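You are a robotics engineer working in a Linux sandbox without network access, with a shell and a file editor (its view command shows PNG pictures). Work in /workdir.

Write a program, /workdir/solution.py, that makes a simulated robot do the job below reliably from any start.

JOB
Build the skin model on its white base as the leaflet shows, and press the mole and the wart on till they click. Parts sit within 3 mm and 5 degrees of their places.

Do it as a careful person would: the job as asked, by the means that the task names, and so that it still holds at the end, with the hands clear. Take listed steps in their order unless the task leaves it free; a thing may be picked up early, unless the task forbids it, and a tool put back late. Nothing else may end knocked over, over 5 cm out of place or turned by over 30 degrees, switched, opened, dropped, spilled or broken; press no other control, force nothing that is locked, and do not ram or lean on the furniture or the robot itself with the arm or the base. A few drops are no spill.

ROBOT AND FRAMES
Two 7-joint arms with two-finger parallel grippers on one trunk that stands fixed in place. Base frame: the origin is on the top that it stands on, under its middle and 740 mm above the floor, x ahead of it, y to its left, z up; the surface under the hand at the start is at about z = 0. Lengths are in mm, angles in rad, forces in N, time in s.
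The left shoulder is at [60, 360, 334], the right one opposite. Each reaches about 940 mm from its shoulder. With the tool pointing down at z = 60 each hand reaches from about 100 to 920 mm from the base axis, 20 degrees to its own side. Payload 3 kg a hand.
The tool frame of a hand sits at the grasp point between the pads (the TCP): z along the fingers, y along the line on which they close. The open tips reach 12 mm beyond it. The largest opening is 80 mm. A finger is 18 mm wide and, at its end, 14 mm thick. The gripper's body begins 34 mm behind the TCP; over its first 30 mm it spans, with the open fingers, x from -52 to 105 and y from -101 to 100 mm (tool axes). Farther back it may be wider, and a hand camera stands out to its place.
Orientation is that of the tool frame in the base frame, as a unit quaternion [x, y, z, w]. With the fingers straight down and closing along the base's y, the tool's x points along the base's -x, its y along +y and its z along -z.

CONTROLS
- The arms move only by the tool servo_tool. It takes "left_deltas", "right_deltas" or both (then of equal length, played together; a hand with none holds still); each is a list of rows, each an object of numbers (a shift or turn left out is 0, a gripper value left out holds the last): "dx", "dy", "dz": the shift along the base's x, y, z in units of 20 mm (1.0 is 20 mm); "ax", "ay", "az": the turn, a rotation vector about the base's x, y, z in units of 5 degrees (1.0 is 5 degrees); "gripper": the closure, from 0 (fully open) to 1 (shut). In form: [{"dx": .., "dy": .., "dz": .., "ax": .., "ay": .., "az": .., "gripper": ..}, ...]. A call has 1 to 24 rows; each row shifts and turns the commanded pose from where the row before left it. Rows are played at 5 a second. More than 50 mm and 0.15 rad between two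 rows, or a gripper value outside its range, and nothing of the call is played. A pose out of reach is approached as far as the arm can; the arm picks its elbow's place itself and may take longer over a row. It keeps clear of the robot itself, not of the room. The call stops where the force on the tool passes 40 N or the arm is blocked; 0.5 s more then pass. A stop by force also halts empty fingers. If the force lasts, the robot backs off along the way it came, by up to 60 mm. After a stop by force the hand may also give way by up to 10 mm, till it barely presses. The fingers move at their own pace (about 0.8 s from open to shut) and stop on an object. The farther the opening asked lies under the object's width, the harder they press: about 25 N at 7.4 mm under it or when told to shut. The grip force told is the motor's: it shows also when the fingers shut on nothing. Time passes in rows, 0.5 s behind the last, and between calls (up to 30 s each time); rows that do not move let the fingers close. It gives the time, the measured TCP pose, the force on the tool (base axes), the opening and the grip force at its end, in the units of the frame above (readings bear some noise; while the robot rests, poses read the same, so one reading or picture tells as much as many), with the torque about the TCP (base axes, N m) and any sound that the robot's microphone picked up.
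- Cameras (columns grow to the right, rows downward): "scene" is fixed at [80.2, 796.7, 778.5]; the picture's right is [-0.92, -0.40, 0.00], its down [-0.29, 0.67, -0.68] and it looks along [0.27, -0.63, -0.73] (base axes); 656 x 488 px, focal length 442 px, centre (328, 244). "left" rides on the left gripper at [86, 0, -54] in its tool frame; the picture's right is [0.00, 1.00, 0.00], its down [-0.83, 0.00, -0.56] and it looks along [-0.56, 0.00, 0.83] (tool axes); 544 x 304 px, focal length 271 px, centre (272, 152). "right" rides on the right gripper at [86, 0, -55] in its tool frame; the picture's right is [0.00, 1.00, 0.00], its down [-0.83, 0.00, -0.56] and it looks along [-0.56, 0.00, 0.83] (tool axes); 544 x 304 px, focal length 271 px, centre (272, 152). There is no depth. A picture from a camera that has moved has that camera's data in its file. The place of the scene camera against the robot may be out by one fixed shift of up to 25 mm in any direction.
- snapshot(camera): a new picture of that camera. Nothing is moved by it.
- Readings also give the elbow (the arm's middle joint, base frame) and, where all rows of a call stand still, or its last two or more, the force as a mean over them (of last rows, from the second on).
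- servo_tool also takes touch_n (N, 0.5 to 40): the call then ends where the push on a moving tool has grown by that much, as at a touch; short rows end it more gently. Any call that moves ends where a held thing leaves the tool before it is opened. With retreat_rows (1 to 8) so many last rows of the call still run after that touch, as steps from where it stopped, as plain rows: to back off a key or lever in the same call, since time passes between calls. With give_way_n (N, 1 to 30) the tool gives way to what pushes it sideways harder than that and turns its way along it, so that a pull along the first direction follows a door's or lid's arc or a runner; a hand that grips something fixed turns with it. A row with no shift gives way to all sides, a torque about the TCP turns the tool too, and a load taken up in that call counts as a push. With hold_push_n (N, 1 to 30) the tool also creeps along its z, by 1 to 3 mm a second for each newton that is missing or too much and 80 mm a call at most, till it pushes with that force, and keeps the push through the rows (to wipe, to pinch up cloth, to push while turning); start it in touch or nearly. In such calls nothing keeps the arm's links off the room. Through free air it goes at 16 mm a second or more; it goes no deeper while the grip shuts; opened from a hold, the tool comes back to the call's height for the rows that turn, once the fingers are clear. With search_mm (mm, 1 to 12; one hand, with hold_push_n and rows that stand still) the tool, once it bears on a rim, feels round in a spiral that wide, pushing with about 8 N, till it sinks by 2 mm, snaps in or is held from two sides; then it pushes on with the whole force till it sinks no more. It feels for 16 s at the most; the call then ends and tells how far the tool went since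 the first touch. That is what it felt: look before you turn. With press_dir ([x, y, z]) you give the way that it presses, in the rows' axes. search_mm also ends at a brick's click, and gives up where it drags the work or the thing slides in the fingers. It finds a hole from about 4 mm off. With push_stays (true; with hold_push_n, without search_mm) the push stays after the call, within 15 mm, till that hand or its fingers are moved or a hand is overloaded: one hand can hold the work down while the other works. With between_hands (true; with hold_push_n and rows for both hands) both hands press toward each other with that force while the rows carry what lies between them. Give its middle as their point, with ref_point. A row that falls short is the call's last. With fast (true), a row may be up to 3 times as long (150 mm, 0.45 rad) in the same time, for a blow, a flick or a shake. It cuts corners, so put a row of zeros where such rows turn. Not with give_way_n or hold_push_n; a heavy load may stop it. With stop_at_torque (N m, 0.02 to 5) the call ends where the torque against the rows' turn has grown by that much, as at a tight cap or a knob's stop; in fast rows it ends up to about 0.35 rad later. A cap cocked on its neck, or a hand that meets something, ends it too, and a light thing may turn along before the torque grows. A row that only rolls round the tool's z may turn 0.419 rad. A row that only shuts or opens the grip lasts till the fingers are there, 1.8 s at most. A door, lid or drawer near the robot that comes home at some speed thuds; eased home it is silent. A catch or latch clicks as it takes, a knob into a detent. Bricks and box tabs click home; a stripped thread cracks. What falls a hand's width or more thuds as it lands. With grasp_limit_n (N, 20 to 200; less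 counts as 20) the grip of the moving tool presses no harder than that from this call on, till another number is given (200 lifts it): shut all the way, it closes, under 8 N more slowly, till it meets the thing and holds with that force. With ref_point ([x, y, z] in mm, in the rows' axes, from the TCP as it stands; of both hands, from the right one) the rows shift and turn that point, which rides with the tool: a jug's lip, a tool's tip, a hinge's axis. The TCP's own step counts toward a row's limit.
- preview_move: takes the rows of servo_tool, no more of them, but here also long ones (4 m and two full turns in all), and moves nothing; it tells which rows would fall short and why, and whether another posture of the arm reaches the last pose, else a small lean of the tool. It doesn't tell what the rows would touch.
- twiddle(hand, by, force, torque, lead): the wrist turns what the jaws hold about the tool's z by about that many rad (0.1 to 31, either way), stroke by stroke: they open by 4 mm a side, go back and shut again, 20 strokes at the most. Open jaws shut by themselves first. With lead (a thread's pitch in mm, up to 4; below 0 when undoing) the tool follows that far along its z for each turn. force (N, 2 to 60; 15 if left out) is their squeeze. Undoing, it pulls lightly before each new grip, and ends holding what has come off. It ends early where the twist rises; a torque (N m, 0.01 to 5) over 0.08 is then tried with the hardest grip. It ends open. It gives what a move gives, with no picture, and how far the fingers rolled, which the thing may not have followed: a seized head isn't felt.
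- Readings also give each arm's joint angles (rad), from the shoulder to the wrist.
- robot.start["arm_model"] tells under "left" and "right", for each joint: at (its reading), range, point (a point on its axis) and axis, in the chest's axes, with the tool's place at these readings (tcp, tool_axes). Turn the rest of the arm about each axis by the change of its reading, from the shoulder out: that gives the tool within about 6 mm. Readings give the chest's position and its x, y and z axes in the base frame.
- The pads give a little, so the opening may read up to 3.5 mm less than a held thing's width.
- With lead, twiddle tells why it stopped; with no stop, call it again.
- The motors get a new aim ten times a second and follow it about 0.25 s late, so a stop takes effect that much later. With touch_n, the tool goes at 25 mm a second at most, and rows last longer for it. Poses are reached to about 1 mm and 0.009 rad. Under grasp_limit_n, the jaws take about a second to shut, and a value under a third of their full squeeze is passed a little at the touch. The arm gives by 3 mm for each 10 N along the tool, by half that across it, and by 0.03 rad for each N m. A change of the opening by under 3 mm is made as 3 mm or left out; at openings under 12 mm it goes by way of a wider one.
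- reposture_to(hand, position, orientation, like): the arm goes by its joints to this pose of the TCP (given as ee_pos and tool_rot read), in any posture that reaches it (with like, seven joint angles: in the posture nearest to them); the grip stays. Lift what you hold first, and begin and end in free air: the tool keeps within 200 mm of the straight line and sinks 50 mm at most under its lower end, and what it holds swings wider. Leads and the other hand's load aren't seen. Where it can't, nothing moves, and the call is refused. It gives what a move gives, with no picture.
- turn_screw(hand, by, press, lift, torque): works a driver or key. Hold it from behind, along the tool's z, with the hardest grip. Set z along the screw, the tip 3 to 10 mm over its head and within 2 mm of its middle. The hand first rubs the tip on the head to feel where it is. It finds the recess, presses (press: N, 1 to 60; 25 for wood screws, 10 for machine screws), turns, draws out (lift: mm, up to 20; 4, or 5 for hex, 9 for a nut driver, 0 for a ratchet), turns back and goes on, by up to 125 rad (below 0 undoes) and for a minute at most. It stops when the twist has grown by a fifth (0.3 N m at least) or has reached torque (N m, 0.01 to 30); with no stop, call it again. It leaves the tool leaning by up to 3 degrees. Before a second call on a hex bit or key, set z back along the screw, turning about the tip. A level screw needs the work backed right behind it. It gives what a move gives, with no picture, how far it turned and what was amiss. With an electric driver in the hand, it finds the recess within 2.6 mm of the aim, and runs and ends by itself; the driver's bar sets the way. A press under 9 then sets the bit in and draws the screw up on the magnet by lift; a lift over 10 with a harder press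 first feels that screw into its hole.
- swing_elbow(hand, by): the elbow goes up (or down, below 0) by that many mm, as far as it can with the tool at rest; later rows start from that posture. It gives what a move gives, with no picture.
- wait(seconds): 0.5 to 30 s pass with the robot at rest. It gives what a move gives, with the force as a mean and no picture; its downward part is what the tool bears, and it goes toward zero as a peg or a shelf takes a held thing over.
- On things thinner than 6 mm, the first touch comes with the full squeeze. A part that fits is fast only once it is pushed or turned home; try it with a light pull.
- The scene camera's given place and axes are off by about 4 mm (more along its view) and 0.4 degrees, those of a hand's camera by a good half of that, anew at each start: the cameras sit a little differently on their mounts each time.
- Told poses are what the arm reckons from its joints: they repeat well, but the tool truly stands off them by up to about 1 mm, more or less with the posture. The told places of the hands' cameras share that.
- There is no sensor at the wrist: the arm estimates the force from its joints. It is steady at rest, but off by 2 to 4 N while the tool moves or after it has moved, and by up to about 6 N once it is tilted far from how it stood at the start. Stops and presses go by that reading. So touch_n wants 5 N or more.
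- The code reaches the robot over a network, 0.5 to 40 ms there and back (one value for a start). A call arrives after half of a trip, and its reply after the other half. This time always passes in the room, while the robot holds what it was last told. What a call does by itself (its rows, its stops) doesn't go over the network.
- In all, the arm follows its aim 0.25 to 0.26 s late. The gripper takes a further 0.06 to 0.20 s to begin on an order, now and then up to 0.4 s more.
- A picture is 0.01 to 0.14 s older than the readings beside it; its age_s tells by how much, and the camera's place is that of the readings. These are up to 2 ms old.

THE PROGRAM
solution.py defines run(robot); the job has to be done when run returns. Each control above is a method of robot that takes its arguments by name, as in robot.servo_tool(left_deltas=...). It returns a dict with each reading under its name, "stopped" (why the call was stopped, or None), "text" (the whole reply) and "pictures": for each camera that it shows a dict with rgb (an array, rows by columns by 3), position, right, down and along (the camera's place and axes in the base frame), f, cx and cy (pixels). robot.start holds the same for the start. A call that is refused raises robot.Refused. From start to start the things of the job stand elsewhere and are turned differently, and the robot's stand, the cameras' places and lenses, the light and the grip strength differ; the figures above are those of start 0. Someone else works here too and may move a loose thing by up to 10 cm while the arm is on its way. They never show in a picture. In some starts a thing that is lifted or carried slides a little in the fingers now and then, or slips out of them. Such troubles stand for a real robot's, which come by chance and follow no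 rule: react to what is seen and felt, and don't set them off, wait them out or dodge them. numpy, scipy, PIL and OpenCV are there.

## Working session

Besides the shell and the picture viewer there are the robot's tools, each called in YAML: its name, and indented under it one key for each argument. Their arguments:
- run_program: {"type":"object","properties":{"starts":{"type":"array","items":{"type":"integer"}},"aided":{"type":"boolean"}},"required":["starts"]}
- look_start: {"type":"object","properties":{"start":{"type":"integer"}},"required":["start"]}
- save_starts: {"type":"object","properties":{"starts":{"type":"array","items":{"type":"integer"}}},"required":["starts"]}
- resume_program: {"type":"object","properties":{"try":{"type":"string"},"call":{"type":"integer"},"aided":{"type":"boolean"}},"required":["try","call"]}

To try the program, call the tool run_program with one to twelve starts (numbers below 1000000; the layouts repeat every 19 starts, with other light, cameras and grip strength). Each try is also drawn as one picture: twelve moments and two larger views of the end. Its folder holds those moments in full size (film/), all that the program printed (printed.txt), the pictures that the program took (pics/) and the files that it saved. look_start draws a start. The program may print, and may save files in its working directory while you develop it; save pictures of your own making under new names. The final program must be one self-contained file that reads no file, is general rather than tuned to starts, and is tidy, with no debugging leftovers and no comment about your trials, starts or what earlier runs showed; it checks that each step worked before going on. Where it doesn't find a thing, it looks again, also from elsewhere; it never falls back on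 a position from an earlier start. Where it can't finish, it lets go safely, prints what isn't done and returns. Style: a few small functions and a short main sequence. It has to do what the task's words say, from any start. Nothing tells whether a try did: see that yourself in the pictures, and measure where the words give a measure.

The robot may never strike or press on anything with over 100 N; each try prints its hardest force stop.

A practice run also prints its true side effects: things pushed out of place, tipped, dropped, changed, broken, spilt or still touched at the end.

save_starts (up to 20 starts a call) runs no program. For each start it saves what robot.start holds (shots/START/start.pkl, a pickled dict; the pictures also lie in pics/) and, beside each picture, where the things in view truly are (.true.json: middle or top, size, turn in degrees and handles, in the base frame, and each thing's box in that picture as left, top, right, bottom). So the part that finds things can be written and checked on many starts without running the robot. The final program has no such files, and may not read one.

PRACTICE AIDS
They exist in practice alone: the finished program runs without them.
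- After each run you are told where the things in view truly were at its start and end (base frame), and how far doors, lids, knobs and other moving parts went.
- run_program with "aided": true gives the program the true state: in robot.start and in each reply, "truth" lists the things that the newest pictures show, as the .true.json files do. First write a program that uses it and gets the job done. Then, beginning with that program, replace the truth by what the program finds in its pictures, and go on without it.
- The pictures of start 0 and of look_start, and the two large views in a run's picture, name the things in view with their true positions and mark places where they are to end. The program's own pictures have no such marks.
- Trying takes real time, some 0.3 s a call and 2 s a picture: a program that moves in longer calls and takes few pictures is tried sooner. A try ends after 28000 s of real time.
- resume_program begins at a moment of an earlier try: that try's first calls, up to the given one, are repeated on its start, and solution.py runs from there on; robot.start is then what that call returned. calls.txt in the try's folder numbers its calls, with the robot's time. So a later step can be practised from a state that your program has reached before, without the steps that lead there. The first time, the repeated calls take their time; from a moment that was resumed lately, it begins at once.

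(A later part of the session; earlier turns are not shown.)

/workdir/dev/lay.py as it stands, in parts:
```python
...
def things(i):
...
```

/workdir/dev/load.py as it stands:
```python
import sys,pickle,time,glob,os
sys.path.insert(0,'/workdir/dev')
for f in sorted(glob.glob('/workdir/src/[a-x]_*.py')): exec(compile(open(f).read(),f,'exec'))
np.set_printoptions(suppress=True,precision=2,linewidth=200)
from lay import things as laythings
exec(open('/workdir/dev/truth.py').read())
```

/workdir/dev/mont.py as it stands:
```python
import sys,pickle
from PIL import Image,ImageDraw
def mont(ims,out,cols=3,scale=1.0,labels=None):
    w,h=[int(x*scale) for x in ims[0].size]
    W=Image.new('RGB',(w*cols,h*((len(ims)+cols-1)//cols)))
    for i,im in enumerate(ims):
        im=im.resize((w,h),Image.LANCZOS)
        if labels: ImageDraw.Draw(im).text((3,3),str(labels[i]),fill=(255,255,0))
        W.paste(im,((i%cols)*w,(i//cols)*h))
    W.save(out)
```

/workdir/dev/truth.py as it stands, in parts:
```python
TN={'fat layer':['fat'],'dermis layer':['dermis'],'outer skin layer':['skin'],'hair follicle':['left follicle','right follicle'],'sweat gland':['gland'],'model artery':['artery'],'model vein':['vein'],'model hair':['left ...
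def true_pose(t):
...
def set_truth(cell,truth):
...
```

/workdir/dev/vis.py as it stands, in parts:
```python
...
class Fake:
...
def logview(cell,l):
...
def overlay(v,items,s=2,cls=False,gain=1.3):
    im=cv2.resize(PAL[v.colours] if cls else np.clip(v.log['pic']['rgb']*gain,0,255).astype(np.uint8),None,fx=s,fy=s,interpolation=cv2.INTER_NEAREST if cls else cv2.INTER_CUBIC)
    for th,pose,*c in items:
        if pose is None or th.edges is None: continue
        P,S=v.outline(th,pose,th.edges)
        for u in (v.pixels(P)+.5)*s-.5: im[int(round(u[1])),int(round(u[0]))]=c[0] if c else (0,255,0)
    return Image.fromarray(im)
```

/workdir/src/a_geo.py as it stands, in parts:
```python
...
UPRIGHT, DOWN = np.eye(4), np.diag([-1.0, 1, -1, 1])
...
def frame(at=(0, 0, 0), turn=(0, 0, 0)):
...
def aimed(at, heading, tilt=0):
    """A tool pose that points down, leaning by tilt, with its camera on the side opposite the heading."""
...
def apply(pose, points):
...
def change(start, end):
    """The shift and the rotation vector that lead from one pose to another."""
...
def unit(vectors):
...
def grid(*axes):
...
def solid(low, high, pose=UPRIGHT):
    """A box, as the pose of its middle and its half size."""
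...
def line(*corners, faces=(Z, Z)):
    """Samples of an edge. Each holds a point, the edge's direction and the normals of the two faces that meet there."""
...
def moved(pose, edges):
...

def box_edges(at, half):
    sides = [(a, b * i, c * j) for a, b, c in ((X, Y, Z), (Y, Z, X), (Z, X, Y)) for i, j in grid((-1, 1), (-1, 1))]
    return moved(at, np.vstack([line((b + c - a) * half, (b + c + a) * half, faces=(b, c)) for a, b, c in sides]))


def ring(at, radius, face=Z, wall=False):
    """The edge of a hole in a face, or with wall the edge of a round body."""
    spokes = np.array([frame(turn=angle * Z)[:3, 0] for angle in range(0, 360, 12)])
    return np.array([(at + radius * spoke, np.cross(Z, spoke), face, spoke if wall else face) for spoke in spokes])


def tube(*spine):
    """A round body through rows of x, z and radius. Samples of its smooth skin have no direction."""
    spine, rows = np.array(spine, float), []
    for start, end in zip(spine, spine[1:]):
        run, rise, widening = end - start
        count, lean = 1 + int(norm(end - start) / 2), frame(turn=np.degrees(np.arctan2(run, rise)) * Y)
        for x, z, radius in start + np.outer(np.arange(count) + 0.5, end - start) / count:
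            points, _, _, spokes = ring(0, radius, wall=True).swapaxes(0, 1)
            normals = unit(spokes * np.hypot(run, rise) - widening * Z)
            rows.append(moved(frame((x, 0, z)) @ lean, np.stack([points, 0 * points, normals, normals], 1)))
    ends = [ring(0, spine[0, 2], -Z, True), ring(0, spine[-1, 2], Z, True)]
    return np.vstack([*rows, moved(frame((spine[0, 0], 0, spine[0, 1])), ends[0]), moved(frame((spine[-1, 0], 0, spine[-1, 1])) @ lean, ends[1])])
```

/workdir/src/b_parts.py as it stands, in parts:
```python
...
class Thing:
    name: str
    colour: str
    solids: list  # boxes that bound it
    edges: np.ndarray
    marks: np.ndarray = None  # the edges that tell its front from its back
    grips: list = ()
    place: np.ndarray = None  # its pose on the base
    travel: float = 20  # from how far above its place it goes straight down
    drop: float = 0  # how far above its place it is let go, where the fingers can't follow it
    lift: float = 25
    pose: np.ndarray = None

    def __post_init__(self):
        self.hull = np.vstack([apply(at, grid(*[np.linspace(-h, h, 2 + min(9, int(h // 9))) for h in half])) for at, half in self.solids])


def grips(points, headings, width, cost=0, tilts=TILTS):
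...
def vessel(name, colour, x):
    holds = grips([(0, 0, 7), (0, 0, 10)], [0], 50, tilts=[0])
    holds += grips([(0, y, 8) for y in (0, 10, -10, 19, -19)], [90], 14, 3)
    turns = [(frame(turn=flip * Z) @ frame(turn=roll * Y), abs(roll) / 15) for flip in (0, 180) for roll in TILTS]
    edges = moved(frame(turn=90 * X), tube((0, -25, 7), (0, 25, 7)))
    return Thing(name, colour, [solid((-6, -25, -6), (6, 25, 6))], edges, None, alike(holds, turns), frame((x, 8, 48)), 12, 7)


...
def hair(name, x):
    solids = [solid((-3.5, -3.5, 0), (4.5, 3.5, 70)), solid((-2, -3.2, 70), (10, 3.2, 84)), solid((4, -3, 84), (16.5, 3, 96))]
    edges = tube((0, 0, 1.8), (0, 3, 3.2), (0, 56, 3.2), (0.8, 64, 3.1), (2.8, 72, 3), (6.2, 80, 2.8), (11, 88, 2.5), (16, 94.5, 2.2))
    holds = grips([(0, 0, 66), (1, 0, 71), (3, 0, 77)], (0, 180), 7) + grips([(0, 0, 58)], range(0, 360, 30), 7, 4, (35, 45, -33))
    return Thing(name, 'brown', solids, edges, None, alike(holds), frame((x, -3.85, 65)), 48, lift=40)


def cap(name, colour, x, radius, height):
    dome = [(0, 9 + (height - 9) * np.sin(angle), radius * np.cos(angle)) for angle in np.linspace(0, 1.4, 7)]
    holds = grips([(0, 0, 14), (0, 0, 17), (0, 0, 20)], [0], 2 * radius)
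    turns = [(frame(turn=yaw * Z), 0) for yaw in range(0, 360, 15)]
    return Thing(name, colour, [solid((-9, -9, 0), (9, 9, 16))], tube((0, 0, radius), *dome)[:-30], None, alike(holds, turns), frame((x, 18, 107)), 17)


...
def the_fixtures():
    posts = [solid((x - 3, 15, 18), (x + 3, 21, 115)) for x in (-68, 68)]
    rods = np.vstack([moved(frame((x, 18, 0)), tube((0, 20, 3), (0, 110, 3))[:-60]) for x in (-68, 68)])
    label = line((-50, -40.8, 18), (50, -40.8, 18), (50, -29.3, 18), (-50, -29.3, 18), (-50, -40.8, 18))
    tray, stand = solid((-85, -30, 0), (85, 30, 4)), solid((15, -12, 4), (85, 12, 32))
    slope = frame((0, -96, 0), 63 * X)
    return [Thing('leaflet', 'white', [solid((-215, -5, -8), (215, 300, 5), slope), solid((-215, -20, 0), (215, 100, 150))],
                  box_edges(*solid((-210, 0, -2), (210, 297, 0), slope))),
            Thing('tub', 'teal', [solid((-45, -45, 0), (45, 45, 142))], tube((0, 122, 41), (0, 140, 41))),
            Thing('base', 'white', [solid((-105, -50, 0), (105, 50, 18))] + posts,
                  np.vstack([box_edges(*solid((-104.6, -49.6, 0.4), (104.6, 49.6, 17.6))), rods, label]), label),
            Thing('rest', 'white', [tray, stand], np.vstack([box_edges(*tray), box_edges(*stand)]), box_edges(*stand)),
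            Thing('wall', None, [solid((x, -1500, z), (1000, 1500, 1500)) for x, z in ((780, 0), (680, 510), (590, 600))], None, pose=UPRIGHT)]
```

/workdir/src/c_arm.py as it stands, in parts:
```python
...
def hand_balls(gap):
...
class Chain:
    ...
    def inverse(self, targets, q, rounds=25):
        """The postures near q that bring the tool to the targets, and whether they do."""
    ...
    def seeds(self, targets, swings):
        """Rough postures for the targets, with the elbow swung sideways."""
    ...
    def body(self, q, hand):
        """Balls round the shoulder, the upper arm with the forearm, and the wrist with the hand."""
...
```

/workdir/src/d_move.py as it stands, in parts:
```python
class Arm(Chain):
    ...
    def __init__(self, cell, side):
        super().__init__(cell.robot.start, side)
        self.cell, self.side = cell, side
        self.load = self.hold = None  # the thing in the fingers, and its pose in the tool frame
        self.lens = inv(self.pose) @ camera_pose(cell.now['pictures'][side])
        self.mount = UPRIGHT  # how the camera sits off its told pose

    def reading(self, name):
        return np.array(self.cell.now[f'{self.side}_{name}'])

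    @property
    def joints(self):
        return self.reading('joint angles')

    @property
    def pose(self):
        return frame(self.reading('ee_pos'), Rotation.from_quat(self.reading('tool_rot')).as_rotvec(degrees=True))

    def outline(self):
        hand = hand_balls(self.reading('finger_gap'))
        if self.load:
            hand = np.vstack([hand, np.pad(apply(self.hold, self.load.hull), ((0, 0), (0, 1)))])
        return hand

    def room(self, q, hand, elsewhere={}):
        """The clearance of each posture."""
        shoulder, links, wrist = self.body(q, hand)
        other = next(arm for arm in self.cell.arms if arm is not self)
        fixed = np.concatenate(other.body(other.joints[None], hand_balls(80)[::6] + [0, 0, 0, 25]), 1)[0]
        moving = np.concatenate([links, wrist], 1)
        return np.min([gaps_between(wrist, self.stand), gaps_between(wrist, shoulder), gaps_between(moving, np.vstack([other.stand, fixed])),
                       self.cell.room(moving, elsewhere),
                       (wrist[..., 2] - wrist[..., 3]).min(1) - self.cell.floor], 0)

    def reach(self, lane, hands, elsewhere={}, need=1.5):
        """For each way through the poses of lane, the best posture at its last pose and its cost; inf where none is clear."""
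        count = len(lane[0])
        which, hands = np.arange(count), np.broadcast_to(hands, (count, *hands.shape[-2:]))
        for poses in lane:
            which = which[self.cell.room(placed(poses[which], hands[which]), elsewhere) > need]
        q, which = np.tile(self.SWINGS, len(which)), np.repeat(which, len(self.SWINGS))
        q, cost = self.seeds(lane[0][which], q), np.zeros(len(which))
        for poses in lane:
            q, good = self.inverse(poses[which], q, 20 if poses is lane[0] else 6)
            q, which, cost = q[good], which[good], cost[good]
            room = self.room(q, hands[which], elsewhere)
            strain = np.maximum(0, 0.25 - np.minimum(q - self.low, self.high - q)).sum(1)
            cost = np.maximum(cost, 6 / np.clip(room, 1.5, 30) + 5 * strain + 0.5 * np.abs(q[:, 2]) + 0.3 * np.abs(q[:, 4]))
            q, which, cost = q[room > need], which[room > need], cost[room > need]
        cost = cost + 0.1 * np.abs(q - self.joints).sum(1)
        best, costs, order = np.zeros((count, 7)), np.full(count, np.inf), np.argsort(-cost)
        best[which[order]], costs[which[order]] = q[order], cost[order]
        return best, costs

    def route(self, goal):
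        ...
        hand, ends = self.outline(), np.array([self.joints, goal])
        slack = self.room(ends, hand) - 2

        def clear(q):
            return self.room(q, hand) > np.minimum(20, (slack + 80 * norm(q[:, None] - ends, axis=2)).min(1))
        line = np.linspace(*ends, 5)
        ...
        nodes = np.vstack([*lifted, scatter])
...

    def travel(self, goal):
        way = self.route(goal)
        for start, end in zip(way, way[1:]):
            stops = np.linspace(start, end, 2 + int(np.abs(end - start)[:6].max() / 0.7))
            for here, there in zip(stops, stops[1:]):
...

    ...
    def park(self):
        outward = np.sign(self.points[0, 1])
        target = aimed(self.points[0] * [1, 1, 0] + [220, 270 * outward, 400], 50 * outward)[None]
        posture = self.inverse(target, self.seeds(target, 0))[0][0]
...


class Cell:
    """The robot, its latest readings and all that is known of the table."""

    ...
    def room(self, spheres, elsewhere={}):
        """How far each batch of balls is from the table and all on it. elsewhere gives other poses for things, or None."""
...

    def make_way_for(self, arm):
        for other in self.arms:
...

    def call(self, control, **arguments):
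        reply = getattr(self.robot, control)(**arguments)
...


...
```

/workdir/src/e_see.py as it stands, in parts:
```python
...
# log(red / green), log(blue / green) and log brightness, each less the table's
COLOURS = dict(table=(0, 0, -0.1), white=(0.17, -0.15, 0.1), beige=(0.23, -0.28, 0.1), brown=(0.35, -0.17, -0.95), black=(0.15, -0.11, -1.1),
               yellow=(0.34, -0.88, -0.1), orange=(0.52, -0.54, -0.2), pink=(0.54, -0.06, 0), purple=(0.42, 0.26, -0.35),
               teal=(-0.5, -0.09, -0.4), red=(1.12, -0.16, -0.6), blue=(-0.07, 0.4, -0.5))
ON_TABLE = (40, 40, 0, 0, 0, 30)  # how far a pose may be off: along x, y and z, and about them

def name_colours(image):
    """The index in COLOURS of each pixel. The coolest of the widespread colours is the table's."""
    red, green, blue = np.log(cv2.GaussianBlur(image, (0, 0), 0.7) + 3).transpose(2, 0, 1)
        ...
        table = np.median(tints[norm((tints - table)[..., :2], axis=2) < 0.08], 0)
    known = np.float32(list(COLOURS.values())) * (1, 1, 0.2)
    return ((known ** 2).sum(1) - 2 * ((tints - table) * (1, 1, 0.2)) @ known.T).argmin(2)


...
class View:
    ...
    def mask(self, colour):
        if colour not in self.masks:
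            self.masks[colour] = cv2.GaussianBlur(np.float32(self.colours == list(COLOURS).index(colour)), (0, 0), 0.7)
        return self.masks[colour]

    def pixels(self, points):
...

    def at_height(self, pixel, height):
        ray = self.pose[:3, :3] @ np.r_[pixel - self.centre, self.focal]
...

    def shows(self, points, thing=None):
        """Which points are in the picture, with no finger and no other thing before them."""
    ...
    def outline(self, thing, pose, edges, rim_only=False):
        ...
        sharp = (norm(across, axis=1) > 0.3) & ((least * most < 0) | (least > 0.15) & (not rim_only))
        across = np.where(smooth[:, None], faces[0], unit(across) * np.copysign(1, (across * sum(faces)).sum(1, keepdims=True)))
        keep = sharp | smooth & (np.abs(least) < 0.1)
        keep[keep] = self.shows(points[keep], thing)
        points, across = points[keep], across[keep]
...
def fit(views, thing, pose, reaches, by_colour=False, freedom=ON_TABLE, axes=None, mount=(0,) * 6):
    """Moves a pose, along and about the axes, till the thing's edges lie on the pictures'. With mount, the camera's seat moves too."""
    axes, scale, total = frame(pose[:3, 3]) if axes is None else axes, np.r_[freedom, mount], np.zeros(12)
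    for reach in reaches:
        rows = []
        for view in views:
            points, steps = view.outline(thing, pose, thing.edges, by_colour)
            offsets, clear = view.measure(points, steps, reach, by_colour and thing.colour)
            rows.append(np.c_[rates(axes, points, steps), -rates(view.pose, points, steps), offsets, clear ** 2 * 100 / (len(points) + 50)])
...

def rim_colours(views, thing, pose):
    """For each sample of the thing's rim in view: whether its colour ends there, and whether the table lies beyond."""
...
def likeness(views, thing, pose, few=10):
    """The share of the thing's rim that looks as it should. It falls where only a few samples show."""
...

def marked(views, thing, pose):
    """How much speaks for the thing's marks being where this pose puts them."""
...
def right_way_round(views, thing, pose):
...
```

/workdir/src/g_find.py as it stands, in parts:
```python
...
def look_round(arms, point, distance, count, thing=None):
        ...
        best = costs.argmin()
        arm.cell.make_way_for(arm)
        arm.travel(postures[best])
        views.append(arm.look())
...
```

```bash
cd /workdir && python - <<'E'
s=open('/workdir/src/d_move.py').read()
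s=s.replace("""        self.mount = UPRIGHT  # how the camera sits off its told pose
""","""        self.mount = UPRIGHT  # how the camera sits off its told pose
        self.outward = np.sign(self.points[0, 1])
        aside = aimed(self.points[0] * [1, 1, 0] + [220, 270 * self.outward, 400], 50 * self.outward)[None]
        self.parked = self.inverse(aside, self.seeds(aside, 0))[0][0]
""")
s=s.replace("""    def outline(self):""","""    @property
    def other(self):
        return next(arm for arm in self.cell.arms if arm is not self)

    def outline(self):""")
s=s.replace("""    def room(self, q, hand, elsewhere={}):
        \"\"\"The clearance of each posture.\"\"\"
        shoulder, links, wrist = self.body(q, hand)
        other = next(arm for arm in self.cell.arms if arm is not self)
        fixed = np.concatenate(other.body(other.joints[None], hand_balls(80)[::6] + [0, 0, 0, 25]), 1)[0]
""","""    def room(self, q, hand, other_q, elsewhere={}):
        \"\"\"The clearance of each posture, with the other arm at other_q.\"\"\"
        shoulder, links, wrist = self.body(q, hand)
        fixed = np.concatenate(self.other.body(other_q[None], hand_balls(80)[::6] + [0, 0, 0, 25]), 1)[0]
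""")
s=s.replace("np.vstack([other.stand, fixed])","np.vstack([self.other.stand, fixed])")
s=s.replace("self.room(q, hands[which], elsewhere)","self.room(q, hands[which], self.other.parked, elsewhere)")
s=s.replace("self.room(ends, hand) - 2","self.room(ends, hand, self.other.joints) - 2").replace("return self.room(q, hand) >","return self.room(q, hand, self.other.joints) >")
s=s.replace("""    def travel(self, goal):
""","""    def travel(self, goal):
        if goal is not self.parked:
            self.other.park()
""")
a=s.index("        outward = np.sign(self.points[0, 1])\n        target"); b=s.index("class Cell")
s=s[:a]+"""        if np.abs(self.parked - self.joints).max() > 0.15:
            self.travel(self.parked)


"""+s[b:]
a=s.index("    def make_way_for"); b=s.index("    def call(self")
s=s[:a]+s[b:]
open('/workdir/src/d_move.py','w').write(s)

s=open('/workdir/src/e_see.py').read()
a=s.index("COLOURS = "); b=s.index("ON_TABLE")
s=s[:a]+"""COLOURS = [('table', 0, 0, -0.1), ('white', 0.17, -0.15, 0.1), ('beige', 0.23, -0.28, 0.1), ('black', 0.13, -0.1, -1.1),
           ('brown', 0.32, -0.16, -0.9), ('brown', 0.52, -0.36, -1.2), ('yellow', 0.36, -0.95, -0.1), ('yellow', 0.3, -0.62, 0.05),
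           ('orange', 0.52, -0.52, -0.2), ('pink', 0.56, -0.06, 0), ('pink', 0.68, -0.1, -0.7), ('purple', 0.42, 0.26, -0.35),
           ('teal', -0.5, -0.09, -0.4), ('red', 1.15, -0.16, -0.6), ('blue', -0.07, 0.4, -0.5)]
"""+s[b:]
s=s.replace("np.float32(list(COLOURS.values()))","np.float32([colour[1:] for colour in COLOURS])")
s=s.replace("np.float32(self.colours == list(COLOURS).index(colour))","np.float32([name == colour for name, *_ in COLOURS])[self.colours]")
open('/workdir/src/e_see.py','w').write(s)

s=open('/workdir/src/g_find.py').read()
s=s.replace("        arm.cell.make_way_for(arm)\n","")
s+='''

def middle(thing, pose):
    return apply(pose, thing.hull).mean(0)


def on_patches(view, thing):
    """Poses that put the thing on a patch of its colour and of about its size."""
    mask = cv2.morphologyEx(np.uint8(view.mask(thing.colour) > 0.5), cv2.MORPH_OPEN, np.ones((3, 3)))
    _, _, stats, centres = cv2.connectedComponentsWithStats(mask)
    for stance, area, centre in ((stance, *patch) for stance in thing.stances for patch in zip(stats[1:, 4], centres[1:]) if patch[0] > 25):
        points = apply(stance, thing.edges[:, 0])
        inner = (points.min(0) + points.max(0)) / 2 * [1, 1, 0] + points[:, 2].mean() * Z
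        point = view.at_height(centre, inner[2])
        full = cv2.contourArea(cv2.convexHull(np.float32(view.pixels(points - inner + point))))
        if 0.25 * full < area < 2 * full and norm(point[:2]) < 1100 and view.shows(point[None], thing)[0]:
            yield from (frame(point, yaw * Z) @ frame(-inner) @ stance for yaw in thing.yaws)


def candidates(cell, views, thing):
    """Where the thing might be, each with the views to try that in."""
    if thing.name == 'leaflet':
        return [(views, frame((x, y, 0), -90 * Z)) for x, y in grid((560, 630, 700), range(-400, 401, 100))]
    rest = cell.things['rest'].pose
    seats = [rest @ seat @ frame(turn=yaw * Z) for seat in thing.seats if rest is not None for yaw in thing.yaws]
    seats = [pose for pose in seats if cell.room(np.r_[apply(pose, thing.hull[:1] * 0)[0], 0][None, None], {cell.things['rest']: None})[0] > 0]
    return [([view], pose) for view in views for pose in [*on_patches(view, thing), *seats]]


def find(cell, views, thing):
    """The pose in which the views show the thing, or None."""
    best, best_score = None, 0.55
    for shown_in, guess in candidates(cell, views, thing):
        pose = fit(shown_in, thing, guess, (50, 25, 12, 6) if thing.name == 'leaflet' else (8, 5, 3), True)
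        ends, table = rim_colours(shown_in, thing, pose)
        score = (ends.sum() - 0.5 * max(0, 0.4 * len(table) - table.sum()) * (not thing.seats)) / (len(ends) + 0.1 * thing.rim)
        if score > best_score:
            best, best_score = pose, score
    find.score = best_score
    return best if best is None else right_way_round(views, thing, fit(views, thing, best, (8, 5, 3), True))
'''
open('/workdir/src/g_find.py','w').write(s)

s=open('/workdir/src/b_parts.py').read()
s=s.replace("""    pose: np.ndarray = None
""","""    stances: tuple = (UPRIGHT,)  # the ways it can rest on the table
    seats: tuple = ()  # the places for it on the parts rest
    yaws: range = range(0, 180, 30)  # turns that look different
    pose: np.ndarray = None
""")
s=s.replace("for at, half in self.solids])\n","for at, half in self.solids])\n        self.rim = 2 * np.sort(np.ptp(self.hull, axis=0))[1:].sum() / 1.5\n")
s=s.replace("frame((x, 8, 48)), 12, 7)","frame((x, 8, 48)), 12, 7,\n                 stances=[frame(7 * Z)], seats=[frame((-66, 0, 20)), frame((-21, 0, 20))])")
s=s.replace("48, lift=40)","48, lift=40,\n                 stances=[], seats=[frame((32, 0, 8)), frame((76, 0, 8))], yaws=range(0, 360, 60))")
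s=s.replace("frame((x, 18, 107)), 17)","frame((x, 18, 107)), 17, yaws=[0])")
s=s.replace("tube((0, 122, 41), (0, 140, 41)))","tube((0, 122, 41), (0, 140, 41)), yaws=[0])")
s=s.replace("box_edges(*stand)),\n","box_edges(*stand), yaws=range(0, 360, 30)),\n")
open('/workdir/src/b_parts.py','w').write(s)
E
sed -i 's/^PAL=.*/PAL=np.array([dict(table=(90,120,150),white=(255,255,255),beige=(220,190,120),brown=(110,50,20),black=(0,0,0),yellow=(255,230,0),orange=(255,120,0),pink=(255,140,170),purple=(160,0,200),teal=(0,200,170),red=(255,0,0),blue=(0,0,255))[c[0]] for c in COLOURS],np.uint8)/' dev/vis.py
cat >> dev/vis.py <<'E'
def loadrun(r):
    r=glob.glob(f'/workdir/runs/{r}')[0]; L=pickle.load(open(r+'/log.pkl','rb')); n=int(r.split('start')[-1]); cell=Cell(Fake(n))
    seen={}
    for t in [t for l in L for t in l['truth'] or []]+laythings(n%19): seen[(t['name'],tuple(t['centre']))]=t
    return cell,L,list(seen.values())
def err(th,pose,truth):
    c=[true_pose(t) for t in truth if t['name'] in TN and th.name in TN[t['name']]]
    if not c: return None
    T=min(c,key=lambda T:norm(T[:3,3]-pose[:3,3])); d,w=change(T,pose); y=w[2]
    if th.name in('artery','vein'): y=(np.degrees(np.arctan2(pose[1,1],pose[0,1])-np.arctan2(T[1,1],T[0,1]))+90)%180-90
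    if th.name in('mole','wart','tub'): y=0
    return np.r_[T[:3,:3].T@d if th.name not in('mole','wart') else d,y]
E
cat > dev/t2.py <<'E'
exec(open('/workdir/dev/vis.py').read())
for r in sys.argv[1:]:
    cell,L,truth=loadrun(r); t0=time.time(); views=[logview(cell,l) for l in L if l['tag']=='survey']; s=''
    for th in list(cell.things.values())[12:16]+cell.parts:
        th.pose=find(cell,views,th)
        if th.pose is None: s+=' [%s NONE]'%th.name; continue
        e=err(th,th.pose,truth)
        if e is None or norm(e[:3])>9 or abs(e[3])>8 or find.score<0.72: s+=' [%s %s %.2f]'%(th.name,e if e is None else e.round(),find.score)
    print(r,'%.0fs'%(time.time()-t0),s,flush=True)
E
export OMP_NUM_THREADS=1 OPENBLAS_NUM_THREADS=1; ls runs | grep -E '^01[56]' | xargs -P2 -n1 python dev/t2.py
```

```text
015_start10 7s  [leaflet [ 5. -1.  0. -1.] 0.57] [tub NONE] [base NONE] [rest [-1.  3.  0.  7.] 0.64] [artery [ -8.  -1. -13.   1.] 0.85] [vein [ -6.   0. -13.  -0.] 0.92] [left hair [   7.    4.    0. -174.] 0.92] [right hair [   1.    5.    0. -149.] 0.90]
015_start11 7s  [leaflet [ 2. -1.  0. -1.] 0.64] [tub NONE] [base NONE] [rest [-2. -2.  0.  0.] 0.63] [artery [ -1.   1. -13.   9.] 0.83] [left hair [  -2.    1.    0. -158.] 0.91] [right hair [  -2.    0.    0. -157.] 0.91]
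015_start13 6s  [leaflet [2. 1. 0. 1.] 0.66] [tub NONE] [base NONE] [rest [-0. -1.  0.  0.] 0.63] [left hair [  0.   0.   0. 179.] 0.92] [right hair [  1.   1.   0. 174.] 0.92] [mole [ 1. -3.  0.  0.] 0.70]
016_start14 6s  [leaflet [ 0. -2.  0.  0.] 0.55] [tub NONE] [base NONE] [rest [ 0. -2.  0.  1.] 0.61] [fat [ 4.  2.  0. -1.] 0.61] [artery [  8.   2. -13.  -2.] 0.77] [gland [ -1.   1.   0. -14.] 0.90] [right follicle [  3.   7.   0. -27.] 0.83] [right hair [ -0.  -2.   0. 179.] 0.87]
016_start15 6s  [leaflet [-2.  1.  0.  1.] 0.56] [tub NONE] [base [-3. -1.  0.  0.] 0.62] [rest [-3.  2. -0.  1.] 0.61] [artery [  3.   0. -13.  15.] 0.82] [gland [  1.  -0.   0. -14.] 0.79] [skin [ 3.  2. -0.  1.] 0.66] [left hair [  4.   3.  -0. 172.] 0.96] [right hair [  8.   3.  -0. 164.] 0.79]
016_start16 6s  [leaflet [-0.  1.  0.  0.] 0.66] [tub NONE] [base NONE] [rest [-1. -0.  0.  0.] 0.57] [artery [ -6.   1. -13.   4.] 0.82] [left follicle [   1.    1.    0. -179.] 0.88] [skin NONE] [left hair [  -0.    1.    0. -136.] 0.89] [right hair [  -1.   -0.    0. -156.] 0.89]
016_start18 5s  [leaflet [-1.  2.  0.  1.] 0.65] [tub NONE] [base NONE] [rest [ 1.  1.  0. -0.] 0.64] [left hair [   2.   -1.    0. -172.] 0.89] [right hair [   1.   -1.    0. -175.] 0.89]
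016_start17 6s  [leaflet [-0.  1.  0.  0.] 0.67] [tub NONE] [base NONE] [rest [ 1.  0.  0. -0.] 0.65] [artery [  0.   4. -13.   6.] 0.86] [skin [ 2.  0. -0. -1.] 0.70] [left hair [  -1.   -0.    0. -144.] 0.88] [right hair [   9.    1.    0. -167.] 0.91] [mole [5. 1. 0. 0.] 0.62]
016_start19 6s  [leaflet NONE] [tub NONE] [base NONE] [rest [2. 0. 0. 0.] 0.66] [artery [  4.   2. -13.   1.] 0.83] [left hair [   9.   -3.    0. -158.] 0.94] [right hair [   9.   -3.    0. -157.] 0.89]
016_start20 6s  [leaflet NONE] [tub NONE] [base NONE] [rest [ 5.  0.  0. -2.] 0.62] [artery [  4.   8. -13.   1.] 0.81] [vein [  5.   7. -13.   2.] 0.91] [left hair [  8.  -5.   0. 178.] 0.94] [right hair [ 10.  -5.   0. 176.] 0.92]
016_start21 6s  [leaflet [ 0.  1.  0. -1.] 0.62] [tub NONE] [base NONE] [rest [1. 1. 0. 1.] 0.67] [artery [  4.   3. -13.   7.] 0.76] [left hair [   5.    2.    0. -113.] 0.71] [right hair [ -2.   0.   0. -13.] 0.66] [wart [  51. -670.    0.    0.] 0.61]
016_start22 6s  [leaflet [-0.  3.  0. -0.] 0.58] [tub NONE] [base NONE] [rest [ 0.  2.  0. -0.] 0.60] [artery [  2.   9. -13.   1.] 0.92] [vein [ -0.   8. -13.  -0.] 0.93] [left hair [   2.    1.    0. -165.] 0.93]
016_start23 7s  [leaflet [-2.  3.  0. -0.] 0.56] [tub NONE] [base NONE] [rest [ 1.  1.  0. -0.] 0.62] [artery [  5.   4. -13.  -1.] 0.88] [gland [-2.  7.  0. 26.] 0.77] [skin [ 4.  1. -0. -0.] 0.60] [left hair [ -2.  -1.   0. 162.] 0.91] [right hair [ -2.  -1.   0. 156.] 0.91]
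016_start26 6s  [leaflet [-1. -1.  0.  0.] 0.60] [tub NONE] [base NONE] [rest [-2.  0.  0.  0.] 0.62] [artery [  5.   1. -13.   3.] 0.79] [gland [  2.  -0.   0. -15.] 0.90] [right follicle [0. 2. 0. 8.] 0.84] [skin [ 1. -1. -0.  0.] 0.68] [right hair [  0.   1.   0. 171.] 0.88]
016_start28 6s  [leaflet [ 6.  3.  0. -1.] 0.64] [tub NONE] [base [ -22. -406.    0.   -3.] 0.65] [rest [-0.  3.  0.  0.] 0.62] [artery [  8.   1. -13.  -5.] 0.80] [left follicle [ -5.  -2.   0. -16.] 0.93] [skin [-14.  -2.  -0.  -1.] 0.62] [left hair [  5.  -5.   0. 163.] 0.92] [right hair [ 7. -7.  0. 85.] 0.91]
```

```bash
cd /workdir && python - <<'E'
s=open('/workdir/src/a_geo.py').read()
a=s.index("def box_edges"); b=s.index("def ring")
s=s[:a]+'''def box(at, half):
    """Samples of a box's edges and faces. Those of a face have no direction."""
    rows = []
    for a, b, c in (X, Y, Z), (Y, Z, X), (Z, X, Y):
        rows += [line((i * b + j * c - a) * half, (i * b + j * c + a) * half, faces=(i * b, j * c)) for i, j in grid((-1, 1), (-1, 1))]
        steps = [np.linspace(-0.7, 0.7, 2 + int(half @ axis / 10)) for axis in (b, c)]
        rows.append([((i * a + j * b + k * c) * half, 0 * a, i * a, i * a) for i, j, k in grid((-1, 1), *steps)])
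    return moved(at, np.vstack(rows))


'''+s[b:]
s=s.replace("A round body through rows of x, z and radius. Samples of its smooth skin have no direction.","Samples of a round body through rows of x, z and radius.")
open('/workdir/src/a_geo.py','w').write(s)

s=open('/workdir/src/b_parts.py').read()
s=s.replace("box_edges(","box(").replace("np.vstack([box(*body), marks]), marks","box(*body), marks")
s=s.replace("    edges: np.ndarray\n    marks: np.ndarray = None  # the edges that tell its front from its back","    shape: np.ndarray\n    marks: np.ndarray = None  # inner edges, which tell its front from its back")
s=s.replace("        self.rim = 2 * np.sort(np.ptp(self.hull, axis=0))[1:].sum() / 1.5\n","")
s=s.replace("np.vstack([box(*solid((-104.6, -49.6, 0.4), (104.6, 49.6, 17.6))), rods, label]), label)","box(*solid((-104.6, -49.6, 0.4), (104.6, 49.6, 17.6))), np.vstack([rods, label]))")
s=s.replace("np.vstack([box(*tray), box(*stand)]), box(*stand), yaws=range(0, 360, 30))","box(*tray), box(*stand))")
s=s.replace("box(*solid((-210, 0, -2), (210, 297, 0), slope)))","sheet[(sheet[:, 0, 2] < 130)])")
s=s.replace("    return [Thing('leaflet'","    sheet = box(*solid((-210, 0, -2), (210, 297, 0), slope))\n    return [Thing('leaflet'")
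open('/workdir/src/b_parts.py','w').write(s)

s=open('/workdir/src/e_see.py').read()
s=s.replace('''    """The index in COLOURS of each pixel. The coolest''','''    """The name of each pixel's colour. The coolest''')
s=s.replace("    return ((known ** 2).sum(1) - 2 * ((tints - table) * (1, 1, 0.2)) @ known.T).argmin(2)","    return np.array([colour[0] for colour in COLOURS])[((known ** 2).sum(1) - 2 * ((tints - table) * (1, 1, 0.2)) @ known.T).argmin(2)]")
s=s.replace("np.float32([name == colour for name, *_ in COLOURS])[self.colours]","np.float32(self.colours == colour)")
s=s.replace("""    def at_height(""","""    def colours_at(self, points):
        columns, rows = np.clip(self.pixels(points).round(), 0, 2 * self.centre).astype(int).T
        return self.colours[rows, columns]

    def at_height(""")
s=s.replace("""        across = np.where(smooth[:, None], faces[0], unit(across) * np.copysign(1, (across * sum(faces)).sum(1, keepdims=True)))
        keep = sharp | smooth & (np.abs(least) < 0.1)
""","""        across = np.where(smooth[:, None], faces[0], unit(across) * np.copysign(1, (across * sum(faces)).sum(1, keepdims=True)))
        keep = sharp | smooth & (np.abs(least) < 0.1) & (np.abs(edges[:, 2]).max(1) < 1)
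""")
s=s.replace("""            points, steps = view.outline(thing, pose, thing.edges, by_colour)
""","""            points, steps = view.outline(thing, pose, edges, by_colour)
""")
s=s.replace("""    for reach in reaches:
        rows = []""","""    edges = thing.shape if by_colour or thing.marks is None else np.vstack([thing.shape, thing.marks])
    for reach in reaches:
        rows = []""")
a=s.index("def rim_colours"); b=s.index("def marked")
s=s[:a]+'''def likeness(views, thing, pose, on_table=False):
    """From 0 to 1, how well the colours in and round the thing's outline bear this pose out. None where too little of it shows."""
    rims, fill = [], []
    for view in views:
        points, steps = view.outline(thing, pose, thing.shape, True)
        inside, outside = view.colours_at(points - 1.5 * steps), view.colours_at(points + 2.5 * steps)
        rims.append(np.c_[(inside != outside) & (inside != 'table') & (outside != thing.colour), outside == 'table'])
        points, along, normals, _ = moved(pose, thing.shape).swapaxes(0, 1)
        points = points[~along.any(1) & ((unit(view.pose[:3, 3] - points) * normals).sum(1) > 0.4)]
        fill.append(view.colours_at(points[view.shows(points, thing)]) == thing.colour)
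    rims, fill = np.vstack(rims), np.concatenate(fill)
    if len(rims) < 15 or not len(fill):
        return None
    return rims[:, 0].mean() * min(1, fill.mean() / 0.6) * (min(1, rims[:, 1].mean() / 0.3) if on_table else 1)


'''+s[b:]
open('/workdir/src/e_see.py','w').write(s)

s=open('/workdir/src/g_find.py').read()
s=s[:s.index("def middle")]+'''def middle(thing, pose):
    return apply(pose, thing.shape[:, 0]).mean(0)


def on_patches(view, thing):
    """Poses that put the thing on a patch of its colour and of about its size."""
    mask = cv2.morphologyEx(np.uint8(view.colours == thing.colour), cv2.MORPH_OPEN, np.ones((3, 3)))
    _, _, stats, centres = cv2.connectedComponentsWithStats(mask)
    for stance, (area, centre) in product(thing.stances, zip(stats[1:, 4], centres[1:])):
        inner = middle(thing, stance)
        point = view.at_height(centre, inner[2])
        full = cv2.contourArea(cv2.convexHull(np.float32(view.pixels(apply(stance, thing.shape[::5, 0]) - inner + point))))
        if max(25, 0.25 * full) < area < 2 * full and norm(point[:2]) < 1100 and view.shows(point[None], thing)[0]:
            yield from (frame(point, yaw * Z) @ frame(-inner) @ stance for yaw in thing.yaws)


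def guesses(cell, views, thing):
    if thing.name == 'leaflet':
        return [frame((x, y, 0), -90 * Z) for x, y in grid((560, 630, 700), range(-400, 401, 100))]
    rest = cell.things['rest'].pose
    seats = [] if rest is None else [rest @ seat @ frame(turn=yaw * Z) for seat in thing.seats for yaw in thing.yaws]
    return seats + [pose for view in views for pose in on_patches(view, thing)]


def find(cell, views, thing):
    """The pose in which the views show the thing, or None."""
    scores, tried = {}, []
    others = [middle(other, other.pose) for other in cell.parts if other is not thing and other.pose is not None]
    for guess in guesses(cell, views, thing):
        if any(norm(guess[:3, 3] - old[:3, 3]) < 6 and np.abs(guess - old)[:3, :3].max() < 0.2 for old in tried):
            continue
        tried.append(guess)
        near = [view for view in views if view.shows(apply(guess, thing.shape[::25, 0]), thing).mean() > 0.3]
        if near:
            pose = fit(near, thing, guess, (50, 25, 12, 6, 3) if thing.name == 'leaflet' else (10, 5, 3), True)
            if all(norm(middle(thing, pose) - other) > 15 for other in others):
                scores[likeness(near, thing, pose, not thing.seats) or 0] = pose
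    find.score=max(scores, default=0); find.all=scores
    return right_way_round(views, thing, scores[max(scores)]) if max(scores, default=0) > 0.55 else None


def calibrate(views, base):
    """Finds how the camera sits on the hand, and where that hand has the base."""
    pose = fit(views, base, base.pose, (12, 8, 5), True, mount=(3, 3, 3, 0.5, 0.5, 0.5))
    return fit(views, base, pose, (4, 3, 2, 2), freedom=(40, 40, 0.5, 0.1, 0.1, 30), mount=(3, 3, 3, 0.5, 0.5, 0.5))
'''
open('/workdir/src/g_find.py','w').write(s)
E
sed -i 's/th.edges is None/th.shape is None/; s/v.outline(th,pose,th.edges)/v.outline(th,pose,th.shape if th.marks is None else np.vstack([th.shape,th.marks]))/' dev/vis.py
cat > dev/t2.py <<'E'
exec(open('/workdir/dev/vis.py').read())
for r in sys.argv[1:]:
    cell,L,truth=loadrun(r); t0=time.time(); views=[logview(cell,l) for l in L if l['tag']=='survey']; s=''
    T=cell.things
    for th in [T['leaflet'],T['base'],None,T['tub'],T['rest']]+cell.parts:
        if th is None:
            for arm in cell.arms:
                cv=[logview(cell,l) for l in L if l['tag']=='calib' and l['hand']==arm.side]
                if len(cv)>=3: p=calibrate(cv,T['base']); views+=cv; s+=' %s%s%s'%(arm.side[0],np.r_[change(UPRIGHT,arm.mount)].round(1),err(T['base'],p,truth).round(1))
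            s+='\n     '; continue
        th.pose=find(cell,views,th)
        if th.pose is None: s+=' [%s NONE %.2f]'%(th.name,find.score); continue
        e=err(th,th.pose,truth)
        if e is None or norm(e[:3])>6 or abs(e[3])>8 or find.score<0.72: s+=' [%s %s %.2f]'%(th.name,e if e is None else e.round(),find.score)
    print(r,'%.0fs'%(time.time()-t0),s,flush=True)
E
export OMP_NUM_THREADS=1 OPENBLAS_NUM_THREADS=1; ls runs | grep -E '^01[56]' | xargs -P2 -n1 python dev/t2.py
```

```text
015_start10 16s  l[-1.   1.3  1.4 -0.2  0.   0.1][-0.1  0.2 -0.  -0.1] r[-1.1  3.   2.4 -0.2 -0.2 -0.1][ 0.2  0.1  0.  -0. ]
      [tub NONE 0.00] [rest [2. 0. 0. 0.] 0.71] [left hair [   2.   -0.    0. -147.] 0.75] [right hair [-2.  0.  0. -2.] 0.65]
015_start11 17s  l[ 1.3  0.2 -2.2 -0.1  0.2 -0.4][-0.1 -0.1 -0.1  0.1] r[-1.3  1.1  0.6 -0.1 -0.1 -0. ][ 0.2  0.1 -0.   0.2]
      [tub NONE 0.00] [vein [ 2. -1.  0.  5.] 0.72] [left hair [1. 0. 0. 2.] 0.56] [right hair NONE 0.51]
015_start13 11s  l[ 1.7  0.2 -0.4 -0.1  0.1  0.1][-0.6 -0.  -0.1 -0.2] r[-0.5 -0.2  0.5 -0.1  0.   0.2][-0.6 -0.1 -0.1 -0.2]
      [tub NONE 0.00] [right follicle [ 1.  1.  0. -0.] 0.71]
016_start14 17s  [base [ 2. -1. -0.  0.] 0.72] l[ 2.9  1.7 -3.2 -0.4 -0.2  0.1][-0.4 -0.5 -0.  -0.4] r[ 3.   0.1 -0.3 -0.2  0.1 -0.5][-0.4 -0.1 -0.1  0.3]
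      [tub NONE 0.03] [rest [ 4.  1.  0. -0.] 0.60] [vein [-1. -3.  0.  1.] 0.68] [gland [ 0. -1.  0.  5.] 0.70] [left hair NONE 0.30] [right hair NONE 0.30]
016_start15 11s  r[-1.5  0.9 -2.   0.2 -0.3 -0.2][-0.3 -0.6 -0.2  0.4]
      [tub NONE 0.00] [left hair [  5.  -0.   0. 171.] 0.59] [right hair NONE 0.30]
016_start16 9s  r[-0.1 -0.3 -0.  -0.1 -0.4  0.2][ 0.9 -0.4 -0.1 -0.1]
      [tub NONE 0.00] [right follicle [ 1. -0.  0. -4.] 0.67] [skin NONE 0.03] [left hair NONE 0.47] [right hair NONE 0.47]
016_start17 9s  r[-0.   1.7 -1.9  0.3  0.2 -0.3][-0.6 -0.2  0.   0.1]
      [tub NONE 0.00] [vein [0. 1. 0. 0.] 0.72] [gland [ 2. -0.  0. -2.] 0.62] [left hair [-2.  1.  0.  3.] 0.72] [right hair [-0.  0.  0. -2.] 0.67] [mole [5. 1. 0. 0.] 0.62]
016_start18 9s  r[-0.   0.7 -0.2  0.3  0.1 -0.5][ 0.1 -0.9 -0.1  0.1]
      [tub NONE 0.00] [right hair [  4.  -2.   0. 176.] 0.67]
016_start19 11s  r[ 0.9  0.9 -2.3 -0.4  0.1 -0.3][-0.3  0.3  0.   0.1]
      [tub NONE 0.00] [rest [-0.  2.  0.  1.] 0.69] [vein [-1.  7.  0. -0.] 0.66] [gland NONE 0.52] [right follicle [-6.  3.  0. -4.] 0.56] [left hair [   2.    1.    0. -164.] 0.73] [right hair NONE 0.51] [mole [-1. -3.  0.  0.] 0.67]
016_start20 10s  [leaflet [4. 3. 0. 0.] 0.57] r[ 0.3  1.6  3.9 -0.4  0.3 -0.1][-0.5 -0.6  0.2  0.2]
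      [tub NONE 0.12] [vein [ 1.  4.  0. -0.] 0.62] [left follicle [ -1.   2.   0. -10.] 0.88] [gland [-2.  1.  0.  0.] 0.68]
016_start22 9s  r[-0.3 -0.4  0.6  0.  -0.  -0.3][-0.4  0.8  0.5  0.3]
      [tub NONE 0.00] [rest [-1091.   109.     0.    91.] 0.73] [artery NONE 0.38] [vein NONE 0.35] [gland [-0.  2.  0.  0.] 0.68] [left hair NONE 0.00] [right hair NONE 0.00]
016_start21 17s  l[-0.6 -0.4 -3.6  0.1 -0.   0. ][-0.9  0.4 -0.1  0.1] r[ 0.2 -1.3 -2.5 -0.   0.  -0.3][-0.2 -0.1  0.   0.3]
      [tub NONE 0.08] [vein [-0.  6.  0.  1.] 0.68] [right follicle [ -3.   1.   0. -22.] 0.72] [left hair NONE 0.22] [right hair NONE 0.22] [mole [ 137. -561.    0.    0.] 1.00]
016_start26 9s  r[-0.2  1.2 -1.3 -0.1 -0.3  0.4][-0.2 -0.3  0.2 -0.4]
      [tub NONE 0.00] [rest [ 1. -1.  0.  0.] 0.70] [vein [ 0. -0.  0.  1.] 0.66] [left hair [-1. -2.  0.  9.] 0.73] [right hair [  0.  -2.   0. 106.] 0.64]
016_start23 18s  l[-0.6 -1.2 -1.4 -0.3 -0.2  0.3][ 0.2 -0.5 -0.  -0.2] r[ 0.1  1.5  1.   0.1 -0.  -0.4][-0.3  0.1 -0.1  0. ]
      [tub NONE 0.04] [rest [3. 1. 0. 0.] 0.70] [vein [-0.  1.  0.  1.] 0.70] [left hair [-3.  0.  0. -2.] 0.63] [right hair [-3.  0.  0. -3.] 0.59] [mole [-109. -356.    0.    0.] 0.95]
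016_start28 12s  [leaflet [ 6.  4.  0. -0.] 0.98] [base [ -22. -415.   -0.   -0.] 0.93] r[ 0.  -0.   0.7  0.4  0.1  0. ][ -52.1 -398.7    0.    -0.3]
      [tub NONE 0.00] [rest [-0. -3.  0. -0.] 0.63] [fat [-6. -4.  0.  0.] 0.97] [vein [-2. -9.  0.  3.] 0.56] [gland [ -3.   1.   0. -13.] 0.61] [right follicle [-0. -2.  0. 10.] 0.61] [left hair [  3.  -3.   0. 159.] 0.56] [right hair [ 4. -4.  0. 84.] 0.93] [mole [-349. -399.    0.    0.] 0.97]
```

```bash
cd /workdir && cat > dev/t3.py <<'E'
exec(open('/workdir/dev/vis.py').read())
ims=[];lab=[]
for r,ii in (('016_start14',(5,6)),('016_start28',(2,3)),('016_start21',(3,5)),('016_start23',(7,5)),('016_start16',(0,6))):
    cell,L,truth=loadrun(r); set_truth(cell,truth)
    for i in ii:
        v=logview(cell,L[i]); ims+= [overlay(v,[(t,t.pose) for t in cell.things.values()],1),overlay(v,[],1,True)]; lab+=[f'{r} {i}','']
mont(ims,'/workdir/v/m.png',4,0.9,lab)
E
python dev/t3.py
```

```text
Traceback (most recent call last):
  File "/workdir/dev/t3.py", line 6, in <module>
    v=logview(cell,L[i]); ims+= [overlay(v,[(t,t.pose) for t in cell.things.values()],1),overlay(v,[],1,True)]; lab+=[f'{r} {i}','']
                                                                                         ~~~~~~~^^^^^^^^^^^^^
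  File "<string>", line 13, in overlay
IndexError: arrays used as indices must be of integer (or boolean) type
```

View /workdir/v/m.png

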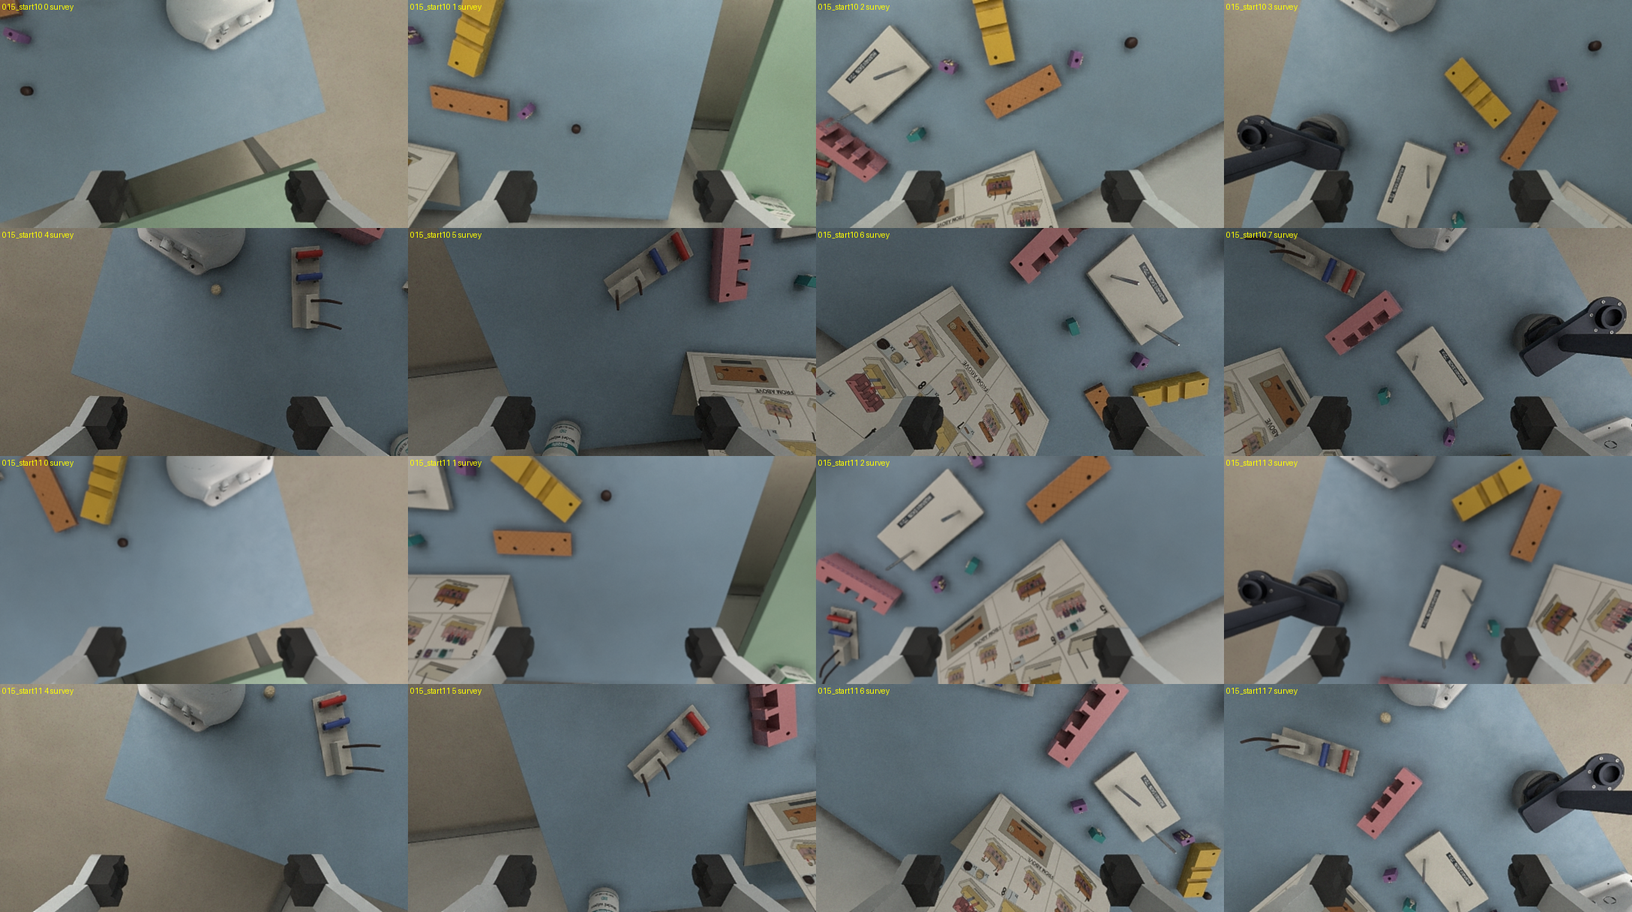

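```bash
cd /workdir && sed -i 's/PAL\[v.colours\]/PAL[(v.colours[...,None]==np.array([c[0] for c in COLOURS])).argmax(2)]/' dev/vis.py && python dev/t3.py && echo ok
```

```text
ok
```

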